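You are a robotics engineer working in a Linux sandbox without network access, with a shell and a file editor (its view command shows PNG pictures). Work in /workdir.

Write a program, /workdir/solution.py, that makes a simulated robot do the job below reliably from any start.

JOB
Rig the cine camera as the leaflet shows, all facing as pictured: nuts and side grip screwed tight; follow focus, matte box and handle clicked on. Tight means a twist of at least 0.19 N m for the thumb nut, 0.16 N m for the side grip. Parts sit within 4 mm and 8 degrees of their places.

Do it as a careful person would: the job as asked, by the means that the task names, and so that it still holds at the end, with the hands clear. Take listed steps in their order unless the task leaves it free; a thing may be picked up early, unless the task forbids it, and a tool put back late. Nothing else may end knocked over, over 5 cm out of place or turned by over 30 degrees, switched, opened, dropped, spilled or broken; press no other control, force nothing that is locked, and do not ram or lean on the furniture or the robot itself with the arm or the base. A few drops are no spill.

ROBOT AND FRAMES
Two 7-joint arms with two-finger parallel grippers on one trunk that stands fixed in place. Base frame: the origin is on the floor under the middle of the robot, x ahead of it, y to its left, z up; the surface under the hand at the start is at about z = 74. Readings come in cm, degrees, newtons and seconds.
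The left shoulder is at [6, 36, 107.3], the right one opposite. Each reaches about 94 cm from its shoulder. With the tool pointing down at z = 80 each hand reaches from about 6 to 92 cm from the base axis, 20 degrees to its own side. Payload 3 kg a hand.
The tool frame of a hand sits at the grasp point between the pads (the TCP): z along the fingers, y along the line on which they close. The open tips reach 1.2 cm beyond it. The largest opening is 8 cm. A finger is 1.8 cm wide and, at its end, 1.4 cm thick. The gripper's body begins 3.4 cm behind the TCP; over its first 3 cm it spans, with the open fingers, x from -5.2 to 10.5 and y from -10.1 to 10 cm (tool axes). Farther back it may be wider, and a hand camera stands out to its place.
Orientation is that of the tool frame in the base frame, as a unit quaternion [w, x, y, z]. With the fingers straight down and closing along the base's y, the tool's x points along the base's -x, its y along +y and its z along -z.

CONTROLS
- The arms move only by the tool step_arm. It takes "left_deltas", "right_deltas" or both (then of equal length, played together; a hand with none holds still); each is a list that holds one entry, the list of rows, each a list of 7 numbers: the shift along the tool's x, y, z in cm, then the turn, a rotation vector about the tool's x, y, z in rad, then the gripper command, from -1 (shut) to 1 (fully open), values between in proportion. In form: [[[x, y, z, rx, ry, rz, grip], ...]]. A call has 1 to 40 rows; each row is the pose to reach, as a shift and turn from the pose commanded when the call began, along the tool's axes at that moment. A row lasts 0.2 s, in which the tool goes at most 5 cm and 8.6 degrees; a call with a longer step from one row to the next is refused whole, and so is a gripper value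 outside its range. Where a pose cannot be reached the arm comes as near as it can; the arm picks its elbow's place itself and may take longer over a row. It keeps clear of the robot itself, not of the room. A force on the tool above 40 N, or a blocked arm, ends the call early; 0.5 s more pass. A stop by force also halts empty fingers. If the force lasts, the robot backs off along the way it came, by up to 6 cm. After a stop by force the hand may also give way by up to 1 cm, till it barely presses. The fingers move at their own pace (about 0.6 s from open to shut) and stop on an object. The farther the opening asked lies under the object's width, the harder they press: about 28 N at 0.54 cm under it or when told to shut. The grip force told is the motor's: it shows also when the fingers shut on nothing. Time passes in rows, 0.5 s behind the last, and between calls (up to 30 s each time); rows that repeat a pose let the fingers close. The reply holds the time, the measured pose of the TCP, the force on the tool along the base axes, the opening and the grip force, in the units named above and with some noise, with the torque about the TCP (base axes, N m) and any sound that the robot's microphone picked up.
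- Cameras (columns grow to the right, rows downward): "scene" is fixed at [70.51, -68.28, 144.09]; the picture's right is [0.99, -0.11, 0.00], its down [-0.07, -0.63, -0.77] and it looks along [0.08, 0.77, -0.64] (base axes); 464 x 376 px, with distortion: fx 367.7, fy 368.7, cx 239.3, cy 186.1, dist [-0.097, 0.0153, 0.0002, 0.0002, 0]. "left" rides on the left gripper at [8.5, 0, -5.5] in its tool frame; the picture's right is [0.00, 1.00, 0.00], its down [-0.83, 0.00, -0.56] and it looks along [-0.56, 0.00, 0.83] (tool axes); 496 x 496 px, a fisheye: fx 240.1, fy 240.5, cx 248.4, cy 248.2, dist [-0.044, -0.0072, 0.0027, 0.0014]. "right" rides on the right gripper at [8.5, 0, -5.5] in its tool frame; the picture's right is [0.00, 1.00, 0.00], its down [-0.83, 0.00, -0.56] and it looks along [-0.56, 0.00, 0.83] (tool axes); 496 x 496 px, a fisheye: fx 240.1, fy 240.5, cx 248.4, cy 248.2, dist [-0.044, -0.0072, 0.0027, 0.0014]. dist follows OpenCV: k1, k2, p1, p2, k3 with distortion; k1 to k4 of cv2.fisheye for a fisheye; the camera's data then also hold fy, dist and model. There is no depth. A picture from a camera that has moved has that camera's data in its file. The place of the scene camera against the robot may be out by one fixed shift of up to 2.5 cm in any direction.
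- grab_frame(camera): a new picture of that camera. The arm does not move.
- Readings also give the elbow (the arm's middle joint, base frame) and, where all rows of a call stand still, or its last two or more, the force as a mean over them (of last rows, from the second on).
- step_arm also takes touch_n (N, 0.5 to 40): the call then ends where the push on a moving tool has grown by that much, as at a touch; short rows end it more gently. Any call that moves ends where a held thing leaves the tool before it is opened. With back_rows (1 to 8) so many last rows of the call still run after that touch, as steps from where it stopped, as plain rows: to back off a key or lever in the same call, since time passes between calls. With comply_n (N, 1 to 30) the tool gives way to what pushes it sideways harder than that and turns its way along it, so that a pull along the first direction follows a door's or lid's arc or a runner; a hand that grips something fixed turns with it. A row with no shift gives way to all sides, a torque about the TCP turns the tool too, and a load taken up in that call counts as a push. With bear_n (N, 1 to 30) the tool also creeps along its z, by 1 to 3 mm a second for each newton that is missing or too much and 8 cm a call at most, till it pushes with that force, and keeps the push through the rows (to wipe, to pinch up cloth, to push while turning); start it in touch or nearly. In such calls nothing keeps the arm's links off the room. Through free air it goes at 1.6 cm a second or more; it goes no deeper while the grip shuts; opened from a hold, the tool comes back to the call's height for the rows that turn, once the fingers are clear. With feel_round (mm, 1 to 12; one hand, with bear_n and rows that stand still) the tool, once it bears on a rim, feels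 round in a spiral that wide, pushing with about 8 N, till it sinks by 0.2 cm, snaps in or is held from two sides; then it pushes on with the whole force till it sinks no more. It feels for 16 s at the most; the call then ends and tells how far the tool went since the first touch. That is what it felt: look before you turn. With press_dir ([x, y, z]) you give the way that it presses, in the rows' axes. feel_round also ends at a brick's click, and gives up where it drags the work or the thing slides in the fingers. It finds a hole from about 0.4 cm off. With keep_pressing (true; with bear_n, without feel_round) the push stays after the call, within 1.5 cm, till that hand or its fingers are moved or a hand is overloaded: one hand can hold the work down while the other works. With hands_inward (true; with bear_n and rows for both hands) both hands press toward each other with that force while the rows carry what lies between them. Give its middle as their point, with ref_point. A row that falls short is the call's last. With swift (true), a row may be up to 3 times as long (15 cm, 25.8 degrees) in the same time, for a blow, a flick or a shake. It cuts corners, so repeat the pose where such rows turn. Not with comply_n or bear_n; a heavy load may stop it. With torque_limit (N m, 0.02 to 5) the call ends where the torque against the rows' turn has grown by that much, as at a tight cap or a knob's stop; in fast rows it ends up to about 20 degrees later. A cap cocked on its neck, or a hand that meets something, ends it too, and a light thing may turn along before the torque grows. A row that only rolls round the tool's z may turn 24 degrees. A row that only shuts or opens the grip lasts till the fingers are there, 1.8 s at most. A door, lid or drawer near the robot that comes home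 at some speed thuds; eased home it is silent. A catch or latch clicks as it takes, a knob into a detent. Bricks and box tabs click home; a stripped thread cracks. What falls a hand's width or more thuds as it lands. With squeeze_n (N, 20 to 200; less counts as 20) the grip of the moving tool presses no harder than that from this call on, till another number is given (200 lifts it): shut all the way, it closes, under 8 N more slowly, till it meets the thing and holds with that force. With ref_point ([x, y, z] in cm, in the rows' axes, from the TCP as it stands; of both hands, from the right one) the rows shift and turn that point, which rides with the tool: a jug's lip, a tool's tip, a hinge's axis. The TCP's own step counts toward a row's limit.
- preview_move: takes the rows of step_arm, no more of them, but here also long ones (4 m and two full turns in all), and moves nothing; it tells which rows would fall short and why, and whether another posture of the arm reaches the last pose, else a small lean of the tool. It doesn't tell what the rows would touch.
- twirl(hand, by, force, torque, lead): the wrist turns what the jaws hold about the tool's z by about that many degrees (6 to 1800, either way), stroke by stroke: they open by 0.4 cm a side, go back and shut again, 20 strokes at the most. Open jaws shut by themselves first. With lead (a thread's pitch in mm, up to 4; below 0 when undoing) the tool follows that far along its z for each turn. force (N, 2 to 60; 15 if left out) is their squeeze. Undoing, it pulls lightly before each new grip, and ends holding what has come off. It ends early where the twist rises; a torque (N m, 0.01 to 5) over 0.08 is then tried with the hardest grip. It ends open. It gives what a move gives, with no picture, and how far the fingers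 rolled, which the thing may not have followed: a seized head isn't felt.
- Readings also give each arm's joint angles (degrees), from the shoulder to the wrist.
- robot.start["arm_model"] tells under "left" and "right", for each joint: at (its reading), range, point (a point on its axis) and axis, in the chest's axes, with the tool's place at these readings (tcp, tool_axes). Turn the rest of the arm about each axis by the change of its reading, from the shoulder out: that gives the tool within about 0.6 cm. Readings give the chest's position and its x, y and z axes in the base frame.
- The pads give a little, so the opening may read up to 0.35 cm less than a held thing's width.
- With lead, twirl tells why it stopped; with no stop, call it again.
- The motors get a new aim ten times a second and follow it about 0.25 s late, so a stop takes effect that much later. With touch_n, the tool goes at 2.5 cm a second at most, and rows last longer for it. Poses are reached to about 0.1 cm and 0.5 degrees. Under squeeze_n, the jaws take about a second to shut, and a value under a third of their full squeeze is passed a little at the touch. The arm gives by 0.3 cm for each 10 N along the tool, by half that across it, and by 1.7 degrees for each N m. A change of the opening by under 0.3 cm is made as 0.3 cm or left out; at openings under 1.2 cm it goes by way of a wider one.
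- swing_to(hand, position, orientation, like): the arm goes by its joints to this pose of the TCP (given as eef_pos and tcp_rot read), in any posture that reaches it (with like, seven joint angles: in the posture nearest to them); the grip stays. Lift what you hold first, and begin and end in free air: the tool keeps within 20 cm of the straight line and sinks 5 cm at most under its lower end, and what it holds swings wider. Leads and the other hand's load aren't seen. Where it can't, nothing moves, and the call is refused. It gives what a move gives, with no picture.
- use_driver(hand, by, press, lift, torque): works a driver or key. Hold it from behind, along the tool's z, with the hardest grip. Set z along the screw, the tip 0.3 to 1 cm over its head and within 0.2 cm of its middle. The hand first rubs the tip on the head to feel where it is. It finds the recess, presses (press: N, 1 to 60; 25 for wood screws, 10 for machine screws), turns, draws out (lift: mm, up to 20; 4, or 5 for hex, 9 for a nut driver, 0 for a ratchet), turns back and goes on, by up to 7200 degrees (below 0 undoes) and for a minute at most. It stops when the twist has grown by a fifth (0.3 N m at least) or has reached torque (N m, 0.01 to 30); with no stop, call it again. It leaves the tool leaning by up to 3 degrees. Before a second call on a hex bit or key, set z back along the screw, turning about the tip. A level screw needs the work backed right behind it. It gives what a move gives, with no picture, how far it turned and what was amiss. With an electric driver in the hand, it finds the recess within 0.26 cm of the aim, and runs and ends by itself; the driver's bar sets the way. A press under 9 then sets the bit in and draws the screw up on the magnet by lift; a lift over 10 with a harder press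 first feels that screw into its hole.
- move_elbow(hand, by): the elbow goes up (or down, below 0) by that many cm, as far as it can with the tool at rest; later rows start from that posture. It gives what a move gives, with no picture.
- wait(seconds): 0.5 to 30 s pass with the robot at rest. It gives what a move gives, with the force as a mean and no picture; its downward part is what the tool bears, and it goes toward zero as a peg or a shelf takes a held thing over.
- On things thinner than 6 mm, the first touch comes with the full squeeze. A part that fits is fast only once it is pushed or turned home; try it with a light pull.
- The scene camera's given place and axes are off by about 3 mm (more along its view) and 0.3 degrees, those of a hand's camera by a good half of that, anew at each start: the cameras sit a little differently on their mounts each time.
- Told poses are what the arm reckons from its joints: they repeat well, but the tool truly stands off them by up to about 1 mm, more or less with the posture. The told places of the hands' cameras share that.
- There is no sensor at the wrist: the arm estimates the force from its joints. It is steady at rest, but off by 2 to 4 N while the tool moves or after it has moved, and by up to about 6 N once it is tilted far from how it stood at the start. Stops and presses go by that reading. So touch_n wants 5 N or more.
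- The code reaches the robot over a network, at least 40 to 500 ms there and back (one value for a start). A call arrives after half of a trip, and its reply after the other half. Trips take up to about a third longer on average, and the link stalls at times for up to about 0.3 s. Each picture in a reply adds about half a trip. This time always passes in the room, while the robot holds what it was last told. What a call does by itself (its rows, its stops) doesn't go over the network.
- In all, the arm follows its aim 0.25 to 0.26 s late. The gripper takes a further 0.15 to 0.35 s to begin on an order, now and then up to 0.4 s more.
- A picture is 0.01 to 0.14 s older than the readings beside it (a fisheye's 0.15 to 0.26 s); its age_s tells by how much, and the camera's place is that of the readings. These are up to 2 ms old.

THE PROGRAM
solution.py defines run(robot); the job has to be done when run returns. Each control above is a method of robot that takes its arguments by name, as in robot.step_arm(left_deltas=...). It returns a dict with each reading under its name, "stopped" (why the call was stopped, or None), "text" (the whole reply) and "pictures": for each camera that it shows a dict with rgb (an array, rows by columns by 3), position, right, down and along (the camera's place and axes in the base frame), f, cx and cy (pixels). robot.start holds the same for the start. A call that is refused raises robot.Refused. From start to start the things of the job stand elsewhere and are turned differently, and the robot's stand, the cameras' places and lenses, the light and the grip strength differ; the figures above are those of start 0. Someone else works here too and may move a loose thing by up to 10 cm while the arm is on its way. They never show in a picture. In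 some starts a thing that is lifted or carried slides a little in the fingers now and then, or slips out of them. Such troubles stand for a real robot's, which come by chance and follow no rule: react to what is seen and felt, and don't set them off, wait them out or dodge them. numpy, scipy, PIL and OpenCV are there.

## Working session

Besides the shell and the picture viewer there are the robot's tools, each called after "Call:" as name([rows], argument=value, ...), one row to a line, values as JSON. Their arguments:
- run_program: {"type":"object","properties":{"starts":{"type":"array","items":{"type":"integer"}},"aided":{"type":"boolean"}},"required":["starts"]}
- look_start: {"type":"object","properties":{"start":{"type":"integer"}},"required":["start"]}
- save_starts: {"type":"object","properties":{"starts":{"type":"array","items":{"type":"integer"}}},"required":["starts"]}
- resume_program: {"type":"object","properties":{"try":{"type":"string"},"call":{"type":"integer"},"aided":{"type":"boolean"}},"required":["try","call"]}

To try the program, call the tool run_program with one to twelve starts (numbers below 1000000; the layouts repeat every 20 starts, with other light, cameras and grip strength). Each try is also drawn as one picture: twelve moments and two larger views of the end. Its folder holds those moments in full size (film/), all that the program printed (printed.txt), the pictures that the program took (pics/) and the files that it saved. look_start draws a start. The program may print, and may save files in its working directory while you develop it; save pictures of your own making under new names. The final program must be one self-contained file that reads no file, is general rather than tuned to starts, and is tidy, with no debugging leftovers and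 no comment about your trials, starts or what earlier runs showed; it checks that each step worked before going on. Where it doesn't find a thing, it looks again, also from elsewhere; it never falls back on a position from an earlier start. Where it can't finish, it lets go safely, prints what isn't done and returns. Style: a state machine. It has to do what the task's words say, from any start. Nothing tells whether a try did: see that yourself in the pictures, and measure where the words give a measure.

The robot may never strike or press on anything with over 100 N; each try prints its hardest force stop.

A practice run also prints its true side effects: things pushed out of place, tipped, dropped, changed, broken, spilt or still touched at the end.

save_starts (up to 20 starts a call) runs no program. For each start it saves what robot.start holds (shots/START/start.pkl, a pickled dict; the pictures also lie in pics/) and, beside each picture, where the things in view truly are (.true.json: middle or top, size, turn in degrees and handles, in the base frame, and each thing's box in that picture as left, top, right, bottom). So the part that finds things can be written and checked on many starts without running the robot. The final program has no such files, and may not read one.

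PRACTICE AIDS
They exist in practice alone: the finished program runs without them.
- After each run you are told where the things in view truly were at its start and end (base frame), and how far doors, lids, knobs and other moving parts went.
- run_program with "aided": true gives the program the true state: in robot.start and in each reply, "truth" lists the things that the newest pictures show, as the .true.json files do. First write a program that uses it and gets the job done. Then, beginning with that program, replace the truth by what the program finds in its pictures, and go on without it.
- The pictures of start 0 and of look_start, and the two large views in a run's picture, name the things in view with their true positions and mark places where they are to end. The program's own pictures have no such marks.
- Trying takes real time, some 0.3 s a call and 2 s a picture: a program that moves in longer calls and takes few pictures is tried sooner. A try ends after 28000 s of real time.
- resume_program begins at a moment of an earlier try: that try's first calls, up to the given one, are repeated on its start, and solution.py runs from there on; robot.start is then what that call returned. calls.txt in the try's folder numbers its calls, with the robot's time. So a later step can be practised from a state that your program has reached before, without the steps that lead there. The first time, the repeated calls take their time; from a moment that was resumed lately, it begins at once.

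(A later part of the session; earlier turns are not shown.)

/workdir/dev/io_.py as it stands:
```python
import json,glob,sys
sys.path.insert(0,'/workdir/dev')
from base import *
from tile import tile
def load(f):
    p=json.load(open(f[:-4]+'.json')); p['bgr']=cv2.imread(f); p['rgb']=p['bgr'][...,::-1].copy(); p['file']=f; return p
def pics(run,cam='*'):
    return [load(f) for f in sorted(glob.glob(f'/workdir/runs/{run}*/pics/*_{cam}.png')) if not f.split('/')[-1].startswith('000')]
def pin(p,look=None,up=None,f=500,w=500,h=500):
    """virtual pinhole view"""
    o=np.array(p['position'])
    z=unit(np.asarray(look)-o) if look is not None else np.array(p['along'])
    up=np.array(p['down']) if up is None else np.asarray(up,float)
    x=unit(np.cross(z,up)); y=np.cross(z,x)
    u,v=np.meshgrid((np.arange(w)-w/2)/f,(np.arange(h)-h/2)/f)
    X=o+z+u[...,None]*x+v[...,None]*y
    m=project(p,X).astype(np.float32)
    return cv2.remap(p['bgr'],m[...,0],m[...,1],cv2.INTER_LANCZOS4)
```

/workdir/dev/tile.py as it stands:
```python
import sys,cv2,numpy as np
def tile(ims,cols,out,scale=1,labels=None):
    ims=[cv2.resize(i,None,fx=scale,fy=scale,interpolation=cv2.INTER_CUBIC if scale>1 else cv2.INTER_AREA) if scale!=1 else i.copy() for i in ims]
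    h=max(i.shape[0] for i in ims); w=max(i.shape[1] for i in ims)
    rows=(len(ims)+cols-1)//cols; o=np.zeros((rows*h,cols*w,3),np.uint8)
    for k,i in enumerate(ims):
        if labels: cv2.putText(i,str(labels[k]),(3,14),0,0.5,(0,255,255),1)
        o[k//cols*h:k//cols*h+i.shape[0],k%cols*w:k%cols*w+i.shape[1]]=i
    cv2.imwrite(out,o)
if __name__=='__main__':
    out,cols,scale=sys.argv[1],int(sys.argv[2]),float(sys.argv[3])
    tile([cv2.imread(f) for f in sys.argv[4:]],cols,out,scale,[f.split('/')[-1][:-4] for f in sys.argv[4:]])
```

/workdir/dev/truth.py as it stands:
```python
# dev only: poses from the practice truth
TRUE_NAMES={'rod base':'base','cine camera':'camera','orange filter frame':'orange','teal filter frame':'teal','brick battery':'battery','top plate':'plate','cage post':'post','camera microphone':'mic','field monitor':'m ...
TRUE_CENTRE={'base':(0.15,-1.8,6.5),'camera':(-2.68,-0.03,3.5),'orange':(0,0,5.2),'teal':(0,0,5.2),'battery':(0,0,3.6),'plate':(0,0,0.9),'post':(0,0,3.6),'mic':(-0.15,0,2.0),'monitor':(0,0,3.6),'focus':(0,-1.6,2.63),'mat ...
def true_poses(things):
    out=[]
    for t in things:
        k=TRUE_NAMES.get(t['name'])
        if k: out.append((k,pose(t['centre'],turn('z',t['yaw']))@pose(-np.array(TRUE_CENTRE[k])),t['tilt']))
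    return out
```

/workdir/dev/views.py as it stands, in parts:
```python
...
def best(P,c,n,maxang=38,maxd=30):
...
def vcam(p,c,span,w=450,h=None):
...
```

Call:
run_program(starts=[20,22,23,24,28,29,30,32,33,35,38,39], aided=true)

```text
start 20: the program ran to its end; ended at 10 s after 12 calls; force stops 0; side effects: none; picture: runs/018_start20/film.png
truly, at the start (base frame, cm): rod base middle [80.5, 2.4, 80.5], turned 7.0 degrees; cine camera middle [78.4, 31.8, 77.9], turned -100.0 degrees; orange filter frame middle [65.3, 39.4, 79.6], turned -90.0 degrees; teal filter frame middle [65.3, 43.9, 79.6], turned -90.0 degrees; brick battery middle [69.4, 27.1, 78.0], turned -90.0 degrees; top plate middle [65.1, -27.3, 76.1], turned -93.0 degrees; cage post middle [71.8, -13.6, 78.0], turned -93.0 degrees; cage post middle [71.5, -18.6, 78.0], turned -93.0 degrees; camera microphone middle [77.0, -20.4, 76.4], turned -93.0 degrees; field monitor middle [79.0, -29.9, 78.0], turned -93.0 degrees; follow focus middle [66.3, 32.9, 77.0], turned -90.0 degrees; matte box middle [59.0, 50.3, 79.3], turned -98.0 degrees; thumb nut middle [61.8, -13.2, 75.1], turned 87.0 degrees; thumb nut middle [61.5, -18.6, 75.1], turned 87.0 degrees; side grip middle [66.7, -15.9, 78.8], turned 87.0 degrees; top handle middle [82.7, -16.1, 77.4], turned -93.0 degrees
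truly, at the end (base frame, cm): rod base middle [80.5, 2.4, 80.5], turned 7.0 degrees; cine camera middle [78.4, 31.8, 77.9], turned -100.0 degrees; orange filter frame middle [65.3, 39.4, 79.6], turned -90.0 degrees; teal filter frame middle [65.3, 43.9, 79.6], turned -90.0 degrees; brick battery middle [69.4, 27.1, 78.0], turned -90.0 degrees; top plate middle [65.1, -27.3, 76.1], turned -93.0 degrees; cage post middle [71.8, -13.6, 78.0], turned -93.0 degrees; cage post middle [71.5, -18.6, 78.0], turned -93.0 degrees; camera microphone middle [77.0, -20.4, 76.4], turned -93.0 degrees; field monitor middle [79.0, -29.9, 78.0], turned -93.0 degrees; follow focus middle [66.3, 32.9, 77.0], turned -90.0 degrees; matte box middle [59.0, 50.3, 79.3], turned -98.0 degrees; thumb nut middle [61.8, -13.2, 75.1], turned 87.0 degrees; thumb nut middle [61.5, -18.6, 75.1], turned 87.0 degrees; side grip middle [66.7, -15.9, 78.8], turned 87.0 degrees; top handle middle [82.7, -16.1, 77.4], turned -93.0 degrees

start 22: the program ran to its end; ended at 12 s after 12 calls; force stops 0; side effects: none; picture: runs/018_start22/film.png
truly, at the start (base frame, cm): rod base middle [66.5, -3.5, 80.5], turned 159.0 degrees; cine camera middle [65.5, 26.3, 77.9], turned -90.0 degrees; orange filter frame middle [50.0, 34.5, 79.6], turned -90.0 degrees; teal filter frame middle [50.0, 39.0, 79.6], turned -90.0 degrees; brick battery middle [54.0, 22.2, 78.0], turned -90.0 degrees; top plate middle [52.4, -35.9, 76.1], turned -89.0 degrees; cage post middle [58.2, -21.8, 78.0], turned -89.0 degrees; cage post middle [58.3, -26.8, 78.0], turned -89.0 degrees; camera microphone middle [63.8, -28.3, 76.4], turned -89.0 degrees; field monitor middle [66.4, -37.7, 78.0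], turned -89.0 degrees; follow focus middle [50.9, 28.0, 77.0], turned -90.0 degrees; matte box middle [67.8, 38.8, 79.7], turned -70.0 degrees; thumb nut middle [48.2, -22.0, 75.1], turned 91.0 degrees; thumb nut middle [48.3, -27.5, 75.1], turned 91.0 degrees; side grip middle [53.2, -24.4, 78.8], turned 91.0 degrees; top handle middle [69.2, -23.7, 77.4], turned -89.0 degrees
truly, at the end (base frame, cm): rod base middle [66.5, -3.5, 80.5], turned 159.0 degrees; cine camera middle [65.5, 26.3, 77.9], turned -90.0 degrees; orange filter frame middle [50.0, 34.5, 79.6], turned -90.0 degrees; teal filter frame middle [50.0, 39.0, 79.6], turned -90.0 degrees; brick battery middle [54.0, 22.2, 78.0], turned -90.0 degrees; top plate middle [52.4, -35.9, 76.1], turned -89.0 degrees; cage post middle [58.2, -21.8, 78.0], turned -89.0 degrees; cage post middle [58.3, -26.8, 78.0], turned -89.0 degrees; camera microphone middle [63.8, -28.3, 76.4], turned -89.0 degrees; field monitor middle [66.4, -37.7, 78.0], turned -89.0 degrees; follow focus middle [50.9, 28.0, 77.0], turned -90.0 degrees; matte box middle [67.8, 38.8, 79.7], turned -70.0 degrees; thumb nut middle [48.2, -22.0, 75.1], turned 91.0 degrees; thumb nut middle [48.3, -27.5, 75.1], turned 91.0 degrees; side grip middle [53.2, -24.4, 78.8], turned 91.0 degrees; top handle middle [69.2, -23.7, 77.4], turned -89.0 degrees

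start 23: the program ran to its end; ended at 11 s after 12 calls; force stops 0; side effects: none; picture: runs/018_start23/film.png
truly, at the start (base frame, cm): rod base middle [66.5, -15.8, 80.5], turned -165.0 degrees; cine camera middle [70.5, 16.3, 77.9], turned -90.0 degrees; orange filter frame middle [55.0, 24.5, 79.6], turned -90.0 degrees; teal filter frame middle [55.0, 29.0, 79.6], turned -90.0 degrees; brick battery middle [59.0, 12.2, 78.0], turned -90.0 degrees; top plate middle [58.0, -52.5, 76.0], turned 87.0 degrees; cage post middle [63.4, -31.7, 78.0], turned -90.0 degrees; cage post middle [63.4, -36.7, 78.0], turned -90.0 degrees; camera microphone middle [68.9, -38.3, 76.4], turned -90.0 degrees; field monitor middle [71.4, -47.7, 78.0], turned -90.0 degrees; follow focus middle [55.9, 18.0, 77.0], turned -90.0 degrees; matte box middle [68.5, 28.8, 79.7], turned -90.0 degrees; thumb nut middle [53.4, -31.7, 75.1], turned 90.0 degrees; thumb nut middle [53.4, -37.2, 75.1], turned 90.0 degrees; side grip middle [58.4, -34.2, 78.8], turned 90.0 degrees; top handle middle [74.4, -33.8, 77.4], turned -90.0 degrees
truly, at the end (base frame, cm): rod base middle [66.5, -15.8, 80.5], turned -165.0 degrees; cine camera middle [70.5, 16.3, 77.9], turned -90.0 degrees; orange filter frame middle [55.0, 24.5, 79.6], turned -90.0 degrees; teal filter frame middle [55.0, 29.0, 79.6], turned -90.0 degrees; brick battery middle [59.0, 12.2, 78.0], turned -90.0 degrees; top plate middle [58.0, -52.5, 76.0], turned 87.0 degrees; cage post middle [63.4, -31.7, 78.0], turned -90.0 degrees; cage post middle [63.4, -36.7, 78.0], turned -90.0 degrees; camera microphone middle [68.9, -38.3, 76.4], turned -90.0 degrees; field monitor middle [71.4, -47.7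, 78.0], turned -90.0 degrees; follow focus middle [55.9, 18.0, 77.0], turned -90.0 degrees; matte box middle [68.5, 28.8, 79.7], turned -90.0 degrees; thumb nut middle [53.4, -31.7, 75.1], turned 90.0 degrees; thumb nut middle [53.4, -37.2, 75.1], turned 90.0 degrees; side grip middle [58.4, -34.2, 78.8], turned 90.0 degrees; top handle middle [74.4, -33.8, 77.4], turned -90.0 degrees

start 24: the program ran to its end; ended at 11 s after 12 calls; force stops 0; side effects: none; picture: runs/018_start24/film.png
truly, at the start (base frame, cm): rod base middle [58.0, -3.5, 80.5], turned 10.0 degrees; cine camera middle [71.8, 25.3, 77.9], turned 86.0 degrees; orange filter frame middle [54.4, 32.8, 79.6], turned -85.0 degrees; teal filter frame middle [54.0, 37.3, 79.6], turned -85.0 degrees; brick battery middle [59.4, 20.9, 78.0], turned -85.0 degrees; top plate middle [52.0, -36.4, 76.0], turned 124.0 degrees; cage post middle [62.6, -18.7, 78.0], turned -87.0 degrees; cage post middle [62.9, -23.7, 78.0], turned -87.0 degrees; camera microphone middle [68.5, -25.0, 76.4], turned -87.0 degrees; field monitor middle [71.4, -34.3, 78.0], turned -87.0 degrees; follow focus middle [55.9, 26.4, 77.0], turned -85.0 degrees; matte box middle [67.5, 38.2, 79.7], turned -85.0 degrees; thumb nut middle [52.6, -19.2, 75.1], turned 93.0 degrees; thumb nut middle [52.9, -24.7, 75.1], turned 93.0 degrees; side grip middle [57.8, -21.5, 78.8], turned 93.0 degrees; top handle middle [73.7, -20.2, 77.4], turned -87.0 degrees
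truly, at the end (base frame, cm): rod base middle [58.0, -3.5, 80.5], turned 10.0 degrees; cine camera middle [71.8, 25.3, 77.9], turned 86.0 degrees; orange filter frame middle [54.4, 32.8, 79.6], turned -85.0 degrees; teal filter frame middle [54.0, 37.3, 79.6], turned -85.0 degrees; brick battery middle [59.4, 20.9, 78.0], turned -85.0 degrees; top plate middle [52.0, -36.4, 76.0], turned 124.0 degrees; cage post middle [62.6, -18.7, 78.0], turned -87.0 degrees; cage post middle [62.9, -23.7, 78.0], turned -87.0 degrees; camera microphone middle [68.5, -25.0, 76.4], turned -87.0 degrees; field monitor middle [71.4, -34.3, 78.0], turned -87.0 degrees; follow focus middle [55.9, 26.4, 77.0], turned -85.0 degrees; matte box middle [67.5, 38.2, 79.7], turned -85.0 degrees; thumb nut middle [52.6, -19.2, 75.1], turned 93.0 degrees; thumb nut middle [52.9, -24.7, 75.1], turned 93.0 degrees; side grip middle [57.8, -21.5, 78.8], turned 93.0 degrees; top handle middle [73.7, -20.2, 77.4], turned -87.0 degrees

start 28: the program ran to its end; ended at 9 s after 12 calls; force stops 0; side effects: none; picture: runs/018_start28/film.png
truly, at the start (base frame, cm): rod base middle [62.1, 12.7, 80.5], turned 9.0 degrees; cine camera middle [66.3, 39.0, 77.9], turned 166.0 degrees; orange filter frame middle [50.0, 44.5, 79.6], turned -90.0 degrees; teal filter frame middle [50.0, 49.0, 79.6], turned -90.0 degrees; brick battery middle [54.0, 32.2, 78.0], turned -90.0 degrees; top plate middle [51.1, -32.9, 75.8], turned 6.0 degrees; cage post middle [57.2, -10.7, 78.0], turned -85.0 degrees; cage post middle [57.7, -15.7, 78.0], turned -85.0 degrees; camera microphone middle [63.3, -16.8, 76.4], turned -85.0 degrees; field monitor middle [66.7, -25.9, 78.0],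 turned -85.0 degrees; follow focus middle [50.9, 38.0, 77.0], turned -90.0 degrees; matte box middle [63.5, 48.8, 79.7], turned -90.0 degrees; thumb nut middle [47.3, -11.6, 75.1], turned 95.0 degrees; thumb nut middle [47.8, -17.1, 75.1], turned 95.0 degrees; side grip middle [52.5, -13.7, 78.8], turned 95.0 degrees; top handle middle [68.4, -11.7, 77.4], turned -85.0 degrees
truly, at the end (base frame, cm): rod base middle [62.1, 12.7, 80.5], turned 9.0 degrees; cine camera middle [66.3, 39.0, 77.9], turned 166.0 degrees; orange filter frame middle [50.0, 44.5, 79.6], turned -90.0 degrees; teal filter frame middle [50.0, 49.0, 79.6], turned -90.0 degrees; brick battery middle [54.0, 32.2, 78.0], turned -90.0 degrees; top plate middle [51.1, -32.9, 75.8], turned 6.0 degrees; cage post middle [57.2, -10.7, 78.0], turned -85.0 degrees; cage post middle [57.7, -15.7, 78.0], turned -85.0 degrees; camera microphone middle [63.3, -16.8, 76.4], turned -85.0 degrees; field monitor middle [66.7, -25.9, 78.0], turned -85.0 degrees; follow focus middle [50.9, 38.0, 77.0], turned -90.0 degrees; matte box middle [63.5, 48.8, 79.7], turned -90.0 degrees; thumb nut middle [47.3, -11.6, 75.1], turned 95.0 degrees; thumb nut middle [47.8, -17.1, 75.1], turned 95.0 degrees; side grip middle [52.5, -13.7, 78.8], turned 95.0 degrees; top handle middle [68.4, -11.7, 77.4], turned -85.0 degrees

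start 29: the program ran to its end; ended at 15 s after 12 calls; force stops 0; side effects: none; picture: runs/018_start29/film.png
truly, at the start (base frame, cm): rod base middle [59.7, -8.8, 80.5], turned 101.0 degrees; cine camera middle [60.5, 16.3, 77.9], turned -90.0 degrees; orange filter frame middle [45.0, 24.5, 79.6], turned -90.0 degrees; teal filter frame middle [45.0, 29.0, 79.6], turned -90.0 degrees; brick battery middle [49.0, 12.2, 78.0], turned -90.0 degrees; top plate middle [49.6, -46.7, 76.1], turned -72.0 degrees; cage post middle [52.0, -31.0, 78.0], turned -85.0 degrees; cage post middle [52.5, -35.9, 78.0], turned -85.0 degrees; camera microphone middle [58.1, -37.1, 76.4], turned -85.0 degrees; field monitor middle [61.4, -46.2, 78.0], turned -85.0 degrees; follow focus middle [43.2, 36.0, 75.5], turned 73.0 degrees; matte box middle [58.5, 28.8, 79.7], turned -90.0 degrees; thumb nut middle [42.1, -31.8, 75.1], turned 95.0 degrees; thumb nut middle [42.5, -37.3, 75.1], turned 95.0 degrees; side grip middle [47.3, -33.9, 78.8], turned 95.0 degrees; top handle middle [63.2, -32.0, 77.4], turned -85.0 degrees
truly, at the end (base frame, cm): rod base middle [59.7, -8.8, 80.5], turned 101.0 degrees; cine camera middle [60.5, 16.3, 77.9], turned -90.0 degrees; orange filter frame middle [45.0, 24.5, 79.6], turned -90.0 degrees; teal filter frame middle [45.0, 29.0, 79.6], turned -90.0 degrees; brick battery middle [49.0, 12.2, 78.0], turned -90.0 degrees; top plate middle [49.6, -46.7, 76.1], turned -72.0 degrees; cage post middle [52.0, -31.0, 78.0], turned -85.0 degrees; cage post middle [52.5, -35.9, 78.0], turned -85.0 degrees; camera microphone middle [58.1, -37.1, 76.4], turned -85.0 degrees; field monitor middle [61.4, -46.2, 78.0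], turned -85.0 degrees; follow focus middle [43.2, 36.0, 75.5], turned 73.0 degrees; matte box middle [58.5, 28.8, 79.7], turned -90.0 degrees; thumb nut middle [42.1, -31.8, 75.1], turned 95.0 degrees; thumb nut middle [42.5, -37.3, 75.1], turned 95.0 degrees; side grip middle [47.3, -33.9, 78.8], turned 95.0 degrees; top handle middle [63.2, -32.0, 77.4], turned -85.0 degrees

start 30: the program ran to its end; ended at 13 s after 12 calls; force stops 0; side effects: none; picture: runs/018_start30/film.png
truly, at the start (base frame, cm): rod base middle [72.9, 8.8, 80.5], turned 94.0 degrees; cine camera middle [79.8, 36.0, 77.9], turned -85.0 degrees; orange filter frame middle [63.6, 42.8, 79.6], turned -85.0 degrees; teal filter frame middle [63.3, 47.3, 79.6], turned -85.0 degrees; brick battery middle [68.7, 30.9, 78.0], turned -85.0 degrees; top plate middle [66.7, -28.3, 76.1], turned -89.0 degrees; cage post middle [72.2, -11.1, 78.0], turned -89.0 degrees; cage post middle [72.3, -16.1, 78.0], turned -89.0 degrees; camera microphone middle [77.9, -17.6, 76.4], turned -89.0 degrees; field monitor middle [80.6, -26.9, 78.0], turned -89.0 degrees; follow focus middle [65.2, 36.4, 77.0], turned -85.0 degrees; matte box middle [76.7, 48.2, 79.7], turned -85.0 degrees; thumb nut middle [62.2, -11.3, 75.1], turned 91.0 degrees; thumb nut middle [62.3, -16.8, 75.1], turned 91.0 degrees; side grip middle [67.3, -13.7, 78.8], turned 91.0 degrees; top handle middle [83.3, -12.9, 77.4], turned -89.0 degrees
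truly, at the end (base frame, cm): rod base middle [72.9, 8.8, 80.5], turned 94.0 degrees; cine camera middle [79.8, 36.0, 77.9], turned -85.0 degrees; orange filter frame middle [63.6, 42.8, 79.6], turned -85.0 degrees; teal filter frame middle [63.3, 47.3, 79.6], turned -85.0 degrees; brick battery middle [68.7, 30.9, 78.0], turned -85.0 degrees; top plate middle [66.7, -28.3, 76.1], turned -89.0 degrees; cage post middle [72.2, -11.1, 78.0], turned -89.0 degrees; cage post middle [72.3, -16.1, 78.0], turned -89.0 degrees; camera microphone middle [77.9, -17.6, 76.4], turned -89.0 degrees; field monitor middle [80.6, -26.9, 78.0], turned -89.0 degrees; follow focus middle [65.2, 36.4, 77.0], turned -85.0 degrees; matte box middle [76.7, 48.2, 79.7], turned -85.0 degrees; thumb nut middle [62.2, -11.3, 75.1], turned 91.0 degrees; thumb nut middle [62.3, -16.8, 75.1], turned 91.0 degrees; side grip middle [67.3, -13.7, 78.8], turned 91.0 degrees; top handle middle [83.3, -12.9, 77.4], turned -89.0 degrees

start 32: the program ran to its end; ended at 12 s after 12 calls; force stops 0; side effects: none; picture: runs/018_start32/film.png
truly, at the start (base frame, cm): rod base middle [66.1, -6.2, 80.5], turned 8.0 degrees; cine camera middle [74.1, 21.0, 77.9], turned -89.0 degrees; orange filter frame middle [58.4, 28.9, 79.6], turned -89.0 degrees; teal filter frame middle [58.3, 33.4, 79.6], turned -89.0 degrees; brick battery middle [62.7, 16.7, 78.0], turned -89.0 degrees; top plate middle [60.4, -49.0, 75.7], turned -71.0 degrees; cage post middle [66.5, -27.0, 78.0], turned -90.0 degrees; cage post middle [66.5, -32.0, 78.0], turned -90.0 degrees; camera microphone middle [72.0, -33.6, 76.4], turned -90.0 degrees; field monitor middle [74.5, -43.0, 78.0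], turned -90.0 degrees; follow focus middle [59.5, 22.4, 77.0], turned -89.0 degrees; matte box middle [67.5, 44.0, 76.6], turned -80.0 degrees; thumb nut middle [56.5, -27.0, 75.1], turned 90.0 degrees; thumb nut middle [56.5, -32.5, 75.1], turned 90.0 degrees; side grip middle [61.5, -29.5, 78.8], turned 90.0 degrees; top handle middle [77.5, -29.0, 77.4], turned -90.0 degrees
truly, at the end (base frame, cm): rod base middle [66.1, -6.2, 80.5], turned 8.0 degrees; cine camera middle [74.1, 21.0, 77.9], turned -89.0 degrees; orange filter frame middle [58.4, 28.9, 79.6], turned -89.0 degrees; teal filter frame middle [58.3, 33.4, 79.6], turned -89.0 degrees; brick battery middle [62.7, 16.7, 78.0], turned -89.0 degrees; top plate middle [60.4, -49.0, 75.7], turned -71.0 degrees; cage post middle [66.5, -27.0, 78.0], turned -90.0 degrees; cage post middle [66.5, -32.0, 78.0], turned -90.0 degrees; camera microphone middle [72.0, -33.6, 76.4], turned -90.0 degrees; field monitor middle [74.5, -43.0, 78.0], turned -90.0 degrees; follow focus middle [59.5, 22.4, 77.0], turned -89.0 degrees; matte box middle [67.5, 44.0, 76.6], turned -80.0 degrees; thumb nut middle [56.5, -27.0, 75.1], turned 90.0 degrees; thumb nut middle [56.5, -32.5, 75.1], turned 90.0 degrees; side grip middle [61.5, -29.5, 78.8], turned 90.0 degrees; top handle middle [77.5, -29.0, 77.4], turned -90.0 degrees

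start 33: the program ran to its end; ended at 11 s after 12 calls; force stops 0; side effects: none; picture: runs/018_start33/film.png
truly, at the start (base frame, cm): rod base middle [56.8, -4.3, 80.5], turned 42.0 degrees; cine camera middle [70.5, 21.3, 77.9], turned -90.0 degrees; orange filter frame middle [55.0, 29.5, 79.6], turned -90.0 degrees; teal filter frame middle [55.0, 34.0, 79.6], turned -90.0 degrees; brick battery middle [59.0, 17.2, 78.0], turned -90.0 degrees; top plate middle [54.7, -48.4, 75.8], turned -123.0 degrees; cage post middle [61.5, -27.0, 78.0], turned -90.0 degrees; cage post middle [61.5, -32.0, 78.0], turned -90.0 degrees; camera microphone middle [67.0, -33.6, 76.4], turned -90.0 degrees; field monitor middle [69.5, -43.0, 78.0], turned -90.0 degrees; follow focus middle [55.9, 23.0, 77.0], turned -90.0 degrees; matte box middle [72.9, 33.2, 79.7], turned -78.0 degrees; thumb nut middle [51.5, -27.0, 75.1], turned 90.0 degrees; thumb nut middle [51.5, -32.5, 75.1], turned 90.0 degrees; side grip middle [56.5, -29.5, 78.8], turned 90.0 degrees; top handle middle [72.5, -29.0, 77.4], turned -90.0 degrees
truly, at the end (base frame, cm): rod base middle [56.8, -4.3, 80.5], turned 42.0 degrees; cine camera middle [70.5, 21.3, 77.9], turned -90.0 degrees; orange filter frame middle [55.0, 29.5, 79.6], turned -90.0 degrees; teal filter frame middle [55.0, 34.0, 79.6], turned -90.0 degrees; brick battery middle [59.0, 17.2, 78.0], turned -90.0 degrees; top plate middle [54.7, -48.4, 75.8], turned -123.0 degrees; cage post middle [61.5, -27.0, 78.0], turned -90.0 degrees; cage post middle [61.5, -32.0, 78.0], turned -90.0 degrees; camera microphone middle [67.0, -33.6, 76.4], turned -90.0 degrees; field monitor middle [69.5, -43.0,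 78.0], turned -90.0 degrees; follow focus middle [55.9, 23.0, 77.0], turned -90.0 degrees; matte box middle [72.9, 33.2, 79.7], turned -78.0 degrees; thumb nut middle [51.5, -27.0, 75.1], turned 90.0 degrees; thumb nut middle [51.5, -32.5, 75.1], turned 90.0 degrees; side grip middle [56.5, -29.5, 78.8], turned 90.0 degrees; top handle middle [72.5, -29.0, 77.4], turned -90.0 degrees

start 35: the program ran to its end; ended at 11 s after 12 calls; force stops 0; side effects: none; picture: runs/018_start35/film.png
truly, at the start (base frame, cm): rod base middle [75.0, 2.0, 80.5], turned -19.0 degrees; cine camera middle [75.4, 28.0, 77.9], turned 158.0 degrees; orange filter frame middle [58.8, 34.2, 79.6], turned -94.0 degrees; teal filter frame middle [59.1, 38.7, 79.6], turned -94.0 degrees; brick battery middle [61.8, 21.6, 78.0], turned -94.0 degrees; top plate middle [60.7, -35.0, 76.1], turned 88.0 degrees; cage post middle [66.6, -19.1, 78.0], turned -88.0 degrees; cage post middle [66.8, -24.1, 78.0], turned -88.0 degrees; camera microphone middle [72.4, -25.5, 76.4], turned -88.0 degrees; field monitor middle [75.3, -34.8, 78.0], turned -88.0 degrees; follow focus middle [59.2, 27.7, 77.0], turned -94.0 degrees; matte box middle [72.6, 37.5, 79.7], turned -94.0 degrees; thumb nut middle [56.6, -19.6, 75.1], turned 92.0 degrees; thumb nut middle [56.9, -25.0, 75.1], turned 92.0 degrees; side grip middle [61.7, -21.8, 78.8], turned 92.0 degrees; top handle middle [77.7, -20.7, 77.4], turned -88.0 degrees
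truly, at the end (base frame, cm): rod base middle [75.0, 2.0, 80.5], turned -19.0 degrees; cine camera middle [75.4, 28.0, 77.9], turned 158.0 degrees; orange filter frame middle [58.8, 34.2, 79.6], turned -94.0 degrees; teal filter frame middle [59.1, 38.7, 79.6], turned -94.0 degrees; brick battery middle [61.8, 21.6, 78.0], turned -94.0 degrees; top plate middle [60.7, -35.0, 76.1], turned 88.0 degrees; cage post middle [66.6, -19.1, 78.0], turned -88.0 degrees; cage post middle [66.8, -24.1, 78.0], turned -88.0 degrees; camera microphone middle [72.4, -25.5, 76.4], turned -88.0 degrees; field monitor middle [75.3, -34.8, 78.0], turned -88.0 degrees; follow focus middle [59.2, 27.7, 77.0], turned -94.0 degrees; matte box middle [72.6, 37.5, 79.7], turned -94.0 degrees; thumb nut middle [56.6, -19.6, 75.1], turned 92.0 degrees; thumb nut middle [56.9, -25.0, 75.1], turned 92.0 degrees; side grip middle [61.7, -21.8, 78.8], turned 92.0 degrees; top handle middle [77.7, -20.7, 77.4], turned -88.0 degrees

start 38: the program ran to its end; ended at 14 s after 12 calls; force stops 0; side effects: none; picture: runs/018_start38/film.png
truly, at the start (base frame, cm): rod base middle [81.5, 11.0, 80.5], turned 105.0 degrees; cine camera middle [75.6, 37.3, 77.9], turned -170.0 degrees; orange filter frame middle [60.0, 44.5, 79.6], turned -90.0 degrees; teal filter frame middle [60.0, 49.0, 79.6], turned -90.0 degrees; brick battery middle [64.0, 32.2, 78.0], turned -90.0 degrees; top plate middle [61.9, -27.3, 76.1], turned 101.0 degrees; cage post middle [67.3, -11.2, 78.0], turned -90.0 degrees; cage post middle [67.3, -16.2, 78.0], turned -90.0 degrees; camera microphone middle [72.8, -17.8, 76.4], turned -90.0 degrees; field monitor middle [75.4, -27.2,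 78.0], turned -90.0 degrees; follow focus middle [59.1, 40.2, 76.0], turned -10.0 degrees; matte box middle [73.5, 48.8, 79.7], turned -90.0 degrees; thumb nut middle [57.3, -11.3, 75.1], turned 90.0 degrees; thumb nut middle [57.3, -16.8, 75.1], turned 90.0 degrees; side grip middle [62.3, -13.7, 78.8], turned 90.0 degrees; top handle middle [78.3, -13.2, 77.4], turned -90.0 degrees
truly, at the end (base frame, cm): rod base middle [81.5, 11.0, 80.5], turned 105.0 degrees; cine camera middle [75.6, 37.3, 77.9], turned -170.0 degrees; orange filter frame middle [60.0, 44.5, 79.6], turned -90.0 degrees; teal filter frame middle [60.0, 49.0, 79.6], turned -90.0 degrees; brick battery middle [64.0, 32.2, 78.0], turned -90.0 degrees; top plate middle [61.9, -27.3, 76.1], turned 101.0 degrees; cage post middle [67.3, -11.2, 78.0], turned -90.0 degrees; cage post middle [67.3, -16.2, 78.0], turned -90.0 degrees; camera microphone middle [72.8, -17.8, 76.4], turned -90.0 degrees; field monitor middle [75.4, -27.2, 78.0], turned -90.0 degrees; follow focus middle [59.1, 40.2, 76.0], turned -10.0 degrees; matte box middle [73.5, 48.8, 79.7], turned -90.0 degrees; thumb nut middle [57.3, -11.3, 75.1], turned 90.0 degrees; thumb nut middle [57.3, -16.8, 75.1], turned 90.0 degrees; side grip middle [62.3, -13.7, 78.8], turned 90.0 degrees; top handle middle [78.3, -13.2, 77.4], turned -90.0 degrees

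start 39: the program ran to its end; ended at 12 s after 12 calls; force stops 0; side effects: none; picture: runs/018_start39/film.png
truly, at the start (base frame, cm): rod base middle [68.1, 0.5, 80.5], turned 98.0 degrees; cine camera middle [65.5, 26.3, 77.9], turned -90.0 degrees; orange filter frame middle [50.0, 34.5, 79.6], turned -90.0 degrees; teal filter frame middle [50.0, 39.0, 79.6], turned -90.0 degrees; brick battery middle [54.0, 22.2, 78.0], turned -90.0 degrees; top plate middle [51.1, -40.5, 76.1], turned -21.0 degrees; cage post middle [54.7, -21.0, 78.0], turned -84.0 degrees; cage post middle [55.2, -26.0, 78.0], turned -84.0 degrees; camera microphone middle [60.9, -27.1, 76.4], turned -84.0 degrees; field monitor middle [64.3, -36.2, 78.0], turned -84.0 degrees; follow focus middle [50.9, 28.0, 77.0], turned -90.0 degrees; matte box middle [63.5, 38.8, 79.7], turned -90.0 degrees; thumb nut middle [44.8, -22.0, 75.1], turned 96.0 degrees; thumb nut middle [45.3, -27.5, 75.1], turned 96.0 degrees; side grip middle [50.0, -24.0, 78.8], turned 96.0 degrees; top handle middle [65.9, -22.0, 77.4], turned -84.0 degrees
truly, at the end (base frame, cm): rod base middle [68.1, 0.5, 80.5], turned 98.0 degrees; cine camera middle [65.5, 26.3, 77.9], turned -90.0 degrees; orange filter frame middle [50.0, 34.5, 79.6], turned -90.0 degrees; teal filter frame middle [50.0, 39.0, 79.6], turned -90.0 degrees; brick battery middle [54.0, 22.2, 78.0], turned -90.0 degrees; top plate middle [51.1, -40.5, 76.1], turned -21.0 degrees; cage post middle [54.7, -21.0, 78.0], turned -84.0 degrees; cage post middle [55.2, -26.0, 78.0], turned -84.0 degrees; camera microphone middle [60.9, -27.1, 76.4], turned -84.0 degrees; field monitor middle [64.3, -36.2, 78.0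], turned -84.0 degrees; follow focus middle [50.9, 28.0, 77.0], turned -90.0 degrees; matte box middle [63.5, 38.8, 79.7], turned -90.0 degrees; thumb nut middle [44.8, -22.0, 75.1], turned 96.0 degrees; thumb nut middle [45.3, -27.5, 75.1], turned 96.0 degrees; side grip middle [50.0, -24.0, 78.8], turned 96.0 degrees; top handle middle [65.9, -22.0, 77.4], turned -84.0 degrees
```

```bash
cd /workdir; ls -la --time-style=full-iso runs/*/printed.txt | tail -13 | awk '{print $7,$9}'; ls runs/018*
```

```text
08:36:14.703672821 runs/017_start14/printed.txt
08:39:02.242121791 runs/018_start20/printed.txt
08:38:22.913216677 runs/018_start22/printed.txt
08:39:40.013548693 runs/018_start23/printed.txt
08:39:00.861340573 runs/018_start24/printed.txt
08:38:49.363692751 runs/018_start28/printed.txt
08:38:57.682459327 runs/018_start29/printed.txt
08:38:23.161868636 runs/018_start30/printed.txt
08:39:38.639663663 runs/018_start32/printed.txt
08:38:23.601105124 runs/018_start33/printed.txt
08:38:25.590144934 runs/018_start35/printed.txt
08:39:34.502842818 runs/018_start38/printed.txt
08:39:25.939809159 runs/018_start39/printed.txt
runs/018_start20:
calls.txt
film
film.png
log.pkl
pics
printed.txt
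solution.py

runs/018_start22:
calls.txt
film
film.png
log.pkl
pics
printed.txt
solution.py

runs/018_start23:
calls.txt
film
film.png
log.pkl
pics
printed.txt
solution.py

runs/018_start24:
calls.txt
film
film.png
log.pkl
pics
printed.txt
solution.py

runs/018_start28:
calls.txt
film
film.png
log.pkl
pics
printed.txt
solution.py

runs/018_start29:
calls.txt
film
film.png
log.pkl
pics
printed.txt
solution.py

runs/018_start30:
calls.txt
film
film.png
log.pkl
pics
printed.txt
solution.py

runs/018_start32:
calls.txt
film
film.png
log.pkl
pics
printed.txt
solution.py

runs/018_start33:
calls.txt
film
film.png
log.pkl
pics
printed.txt
solution.py

runs/018_start35:
calls.txt
film
film.png
log.pkl
pics
printed.txt
solution.py

runs/018_start38:
calls.txt
film
film.png
log.pkl
pics
printed.txt
solution.py

runs/018_start39:
calls.txt
film
film.png
log.pkl
pics
printed.txt
solution.py
```

```bash
cd /workdir; cat > dev/t1.py <<'E'
from lib import *
for d in sorted(glob.glob('runs/018_*')):
    L=pickle.load(open(d+'/log.pkl','rb')); seen={}
    for e in L[1:]:
        for t in e[2]['truth']:
            if t['name'] not in TRUE_NAMES: seen[t['name']]=t
            elif t['tilt']>1: seen[t['name']]=t
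    print(d[-2:],'; '.join('%s %s %s %s'%(k[-12:],t['centre'],t['yaw'],t['tilt'] or '') for k,t in sorted(seen.items()) if k in TRUE_NAMES or 'tray' in k or 'leaf' in k))
print({k:t['size'] for k,t in seen.items()})
E
python3 dev/t1.py
cat > dev/t2.py <<'E'
from lib import *
P=io_.pics('004')
ims=[]
for c,span in (((57,25.5,74.6),36),((57,-35.5,74.6),36)):
    for k in views.best(P,c,3,maxang=30,maxd=45): ims.append(views.gam(views.vcam(P[k],c,span,520)[0],.7))
tile(ims,3,'v/a.png')
E
python3 dev/t2.py
```

```text
20 
22 
23 top plate [58.0, -52.5, 76.0] 87.0 17
24 
28 top plate [51.1, -32.9, 75.8] 6.0 10
29 follow focus [43.2, 36.0, 75.5] 73.0 102
30 
32 matte box [67.5, 44.0, 76.6] -80.0 90; top plate [60.4, -49.0, 75.7] -71.0 10
33 top plate [54.7, -48.4, 75.8] -123.0 10
35 
38 follow focus [59.1, 40.2, 76.0] -10.0 90
39 top plate [51.1, -40.5, 76.1] -21.0 2
{'top plate': [7.0, 10.6, 1.8]}
```

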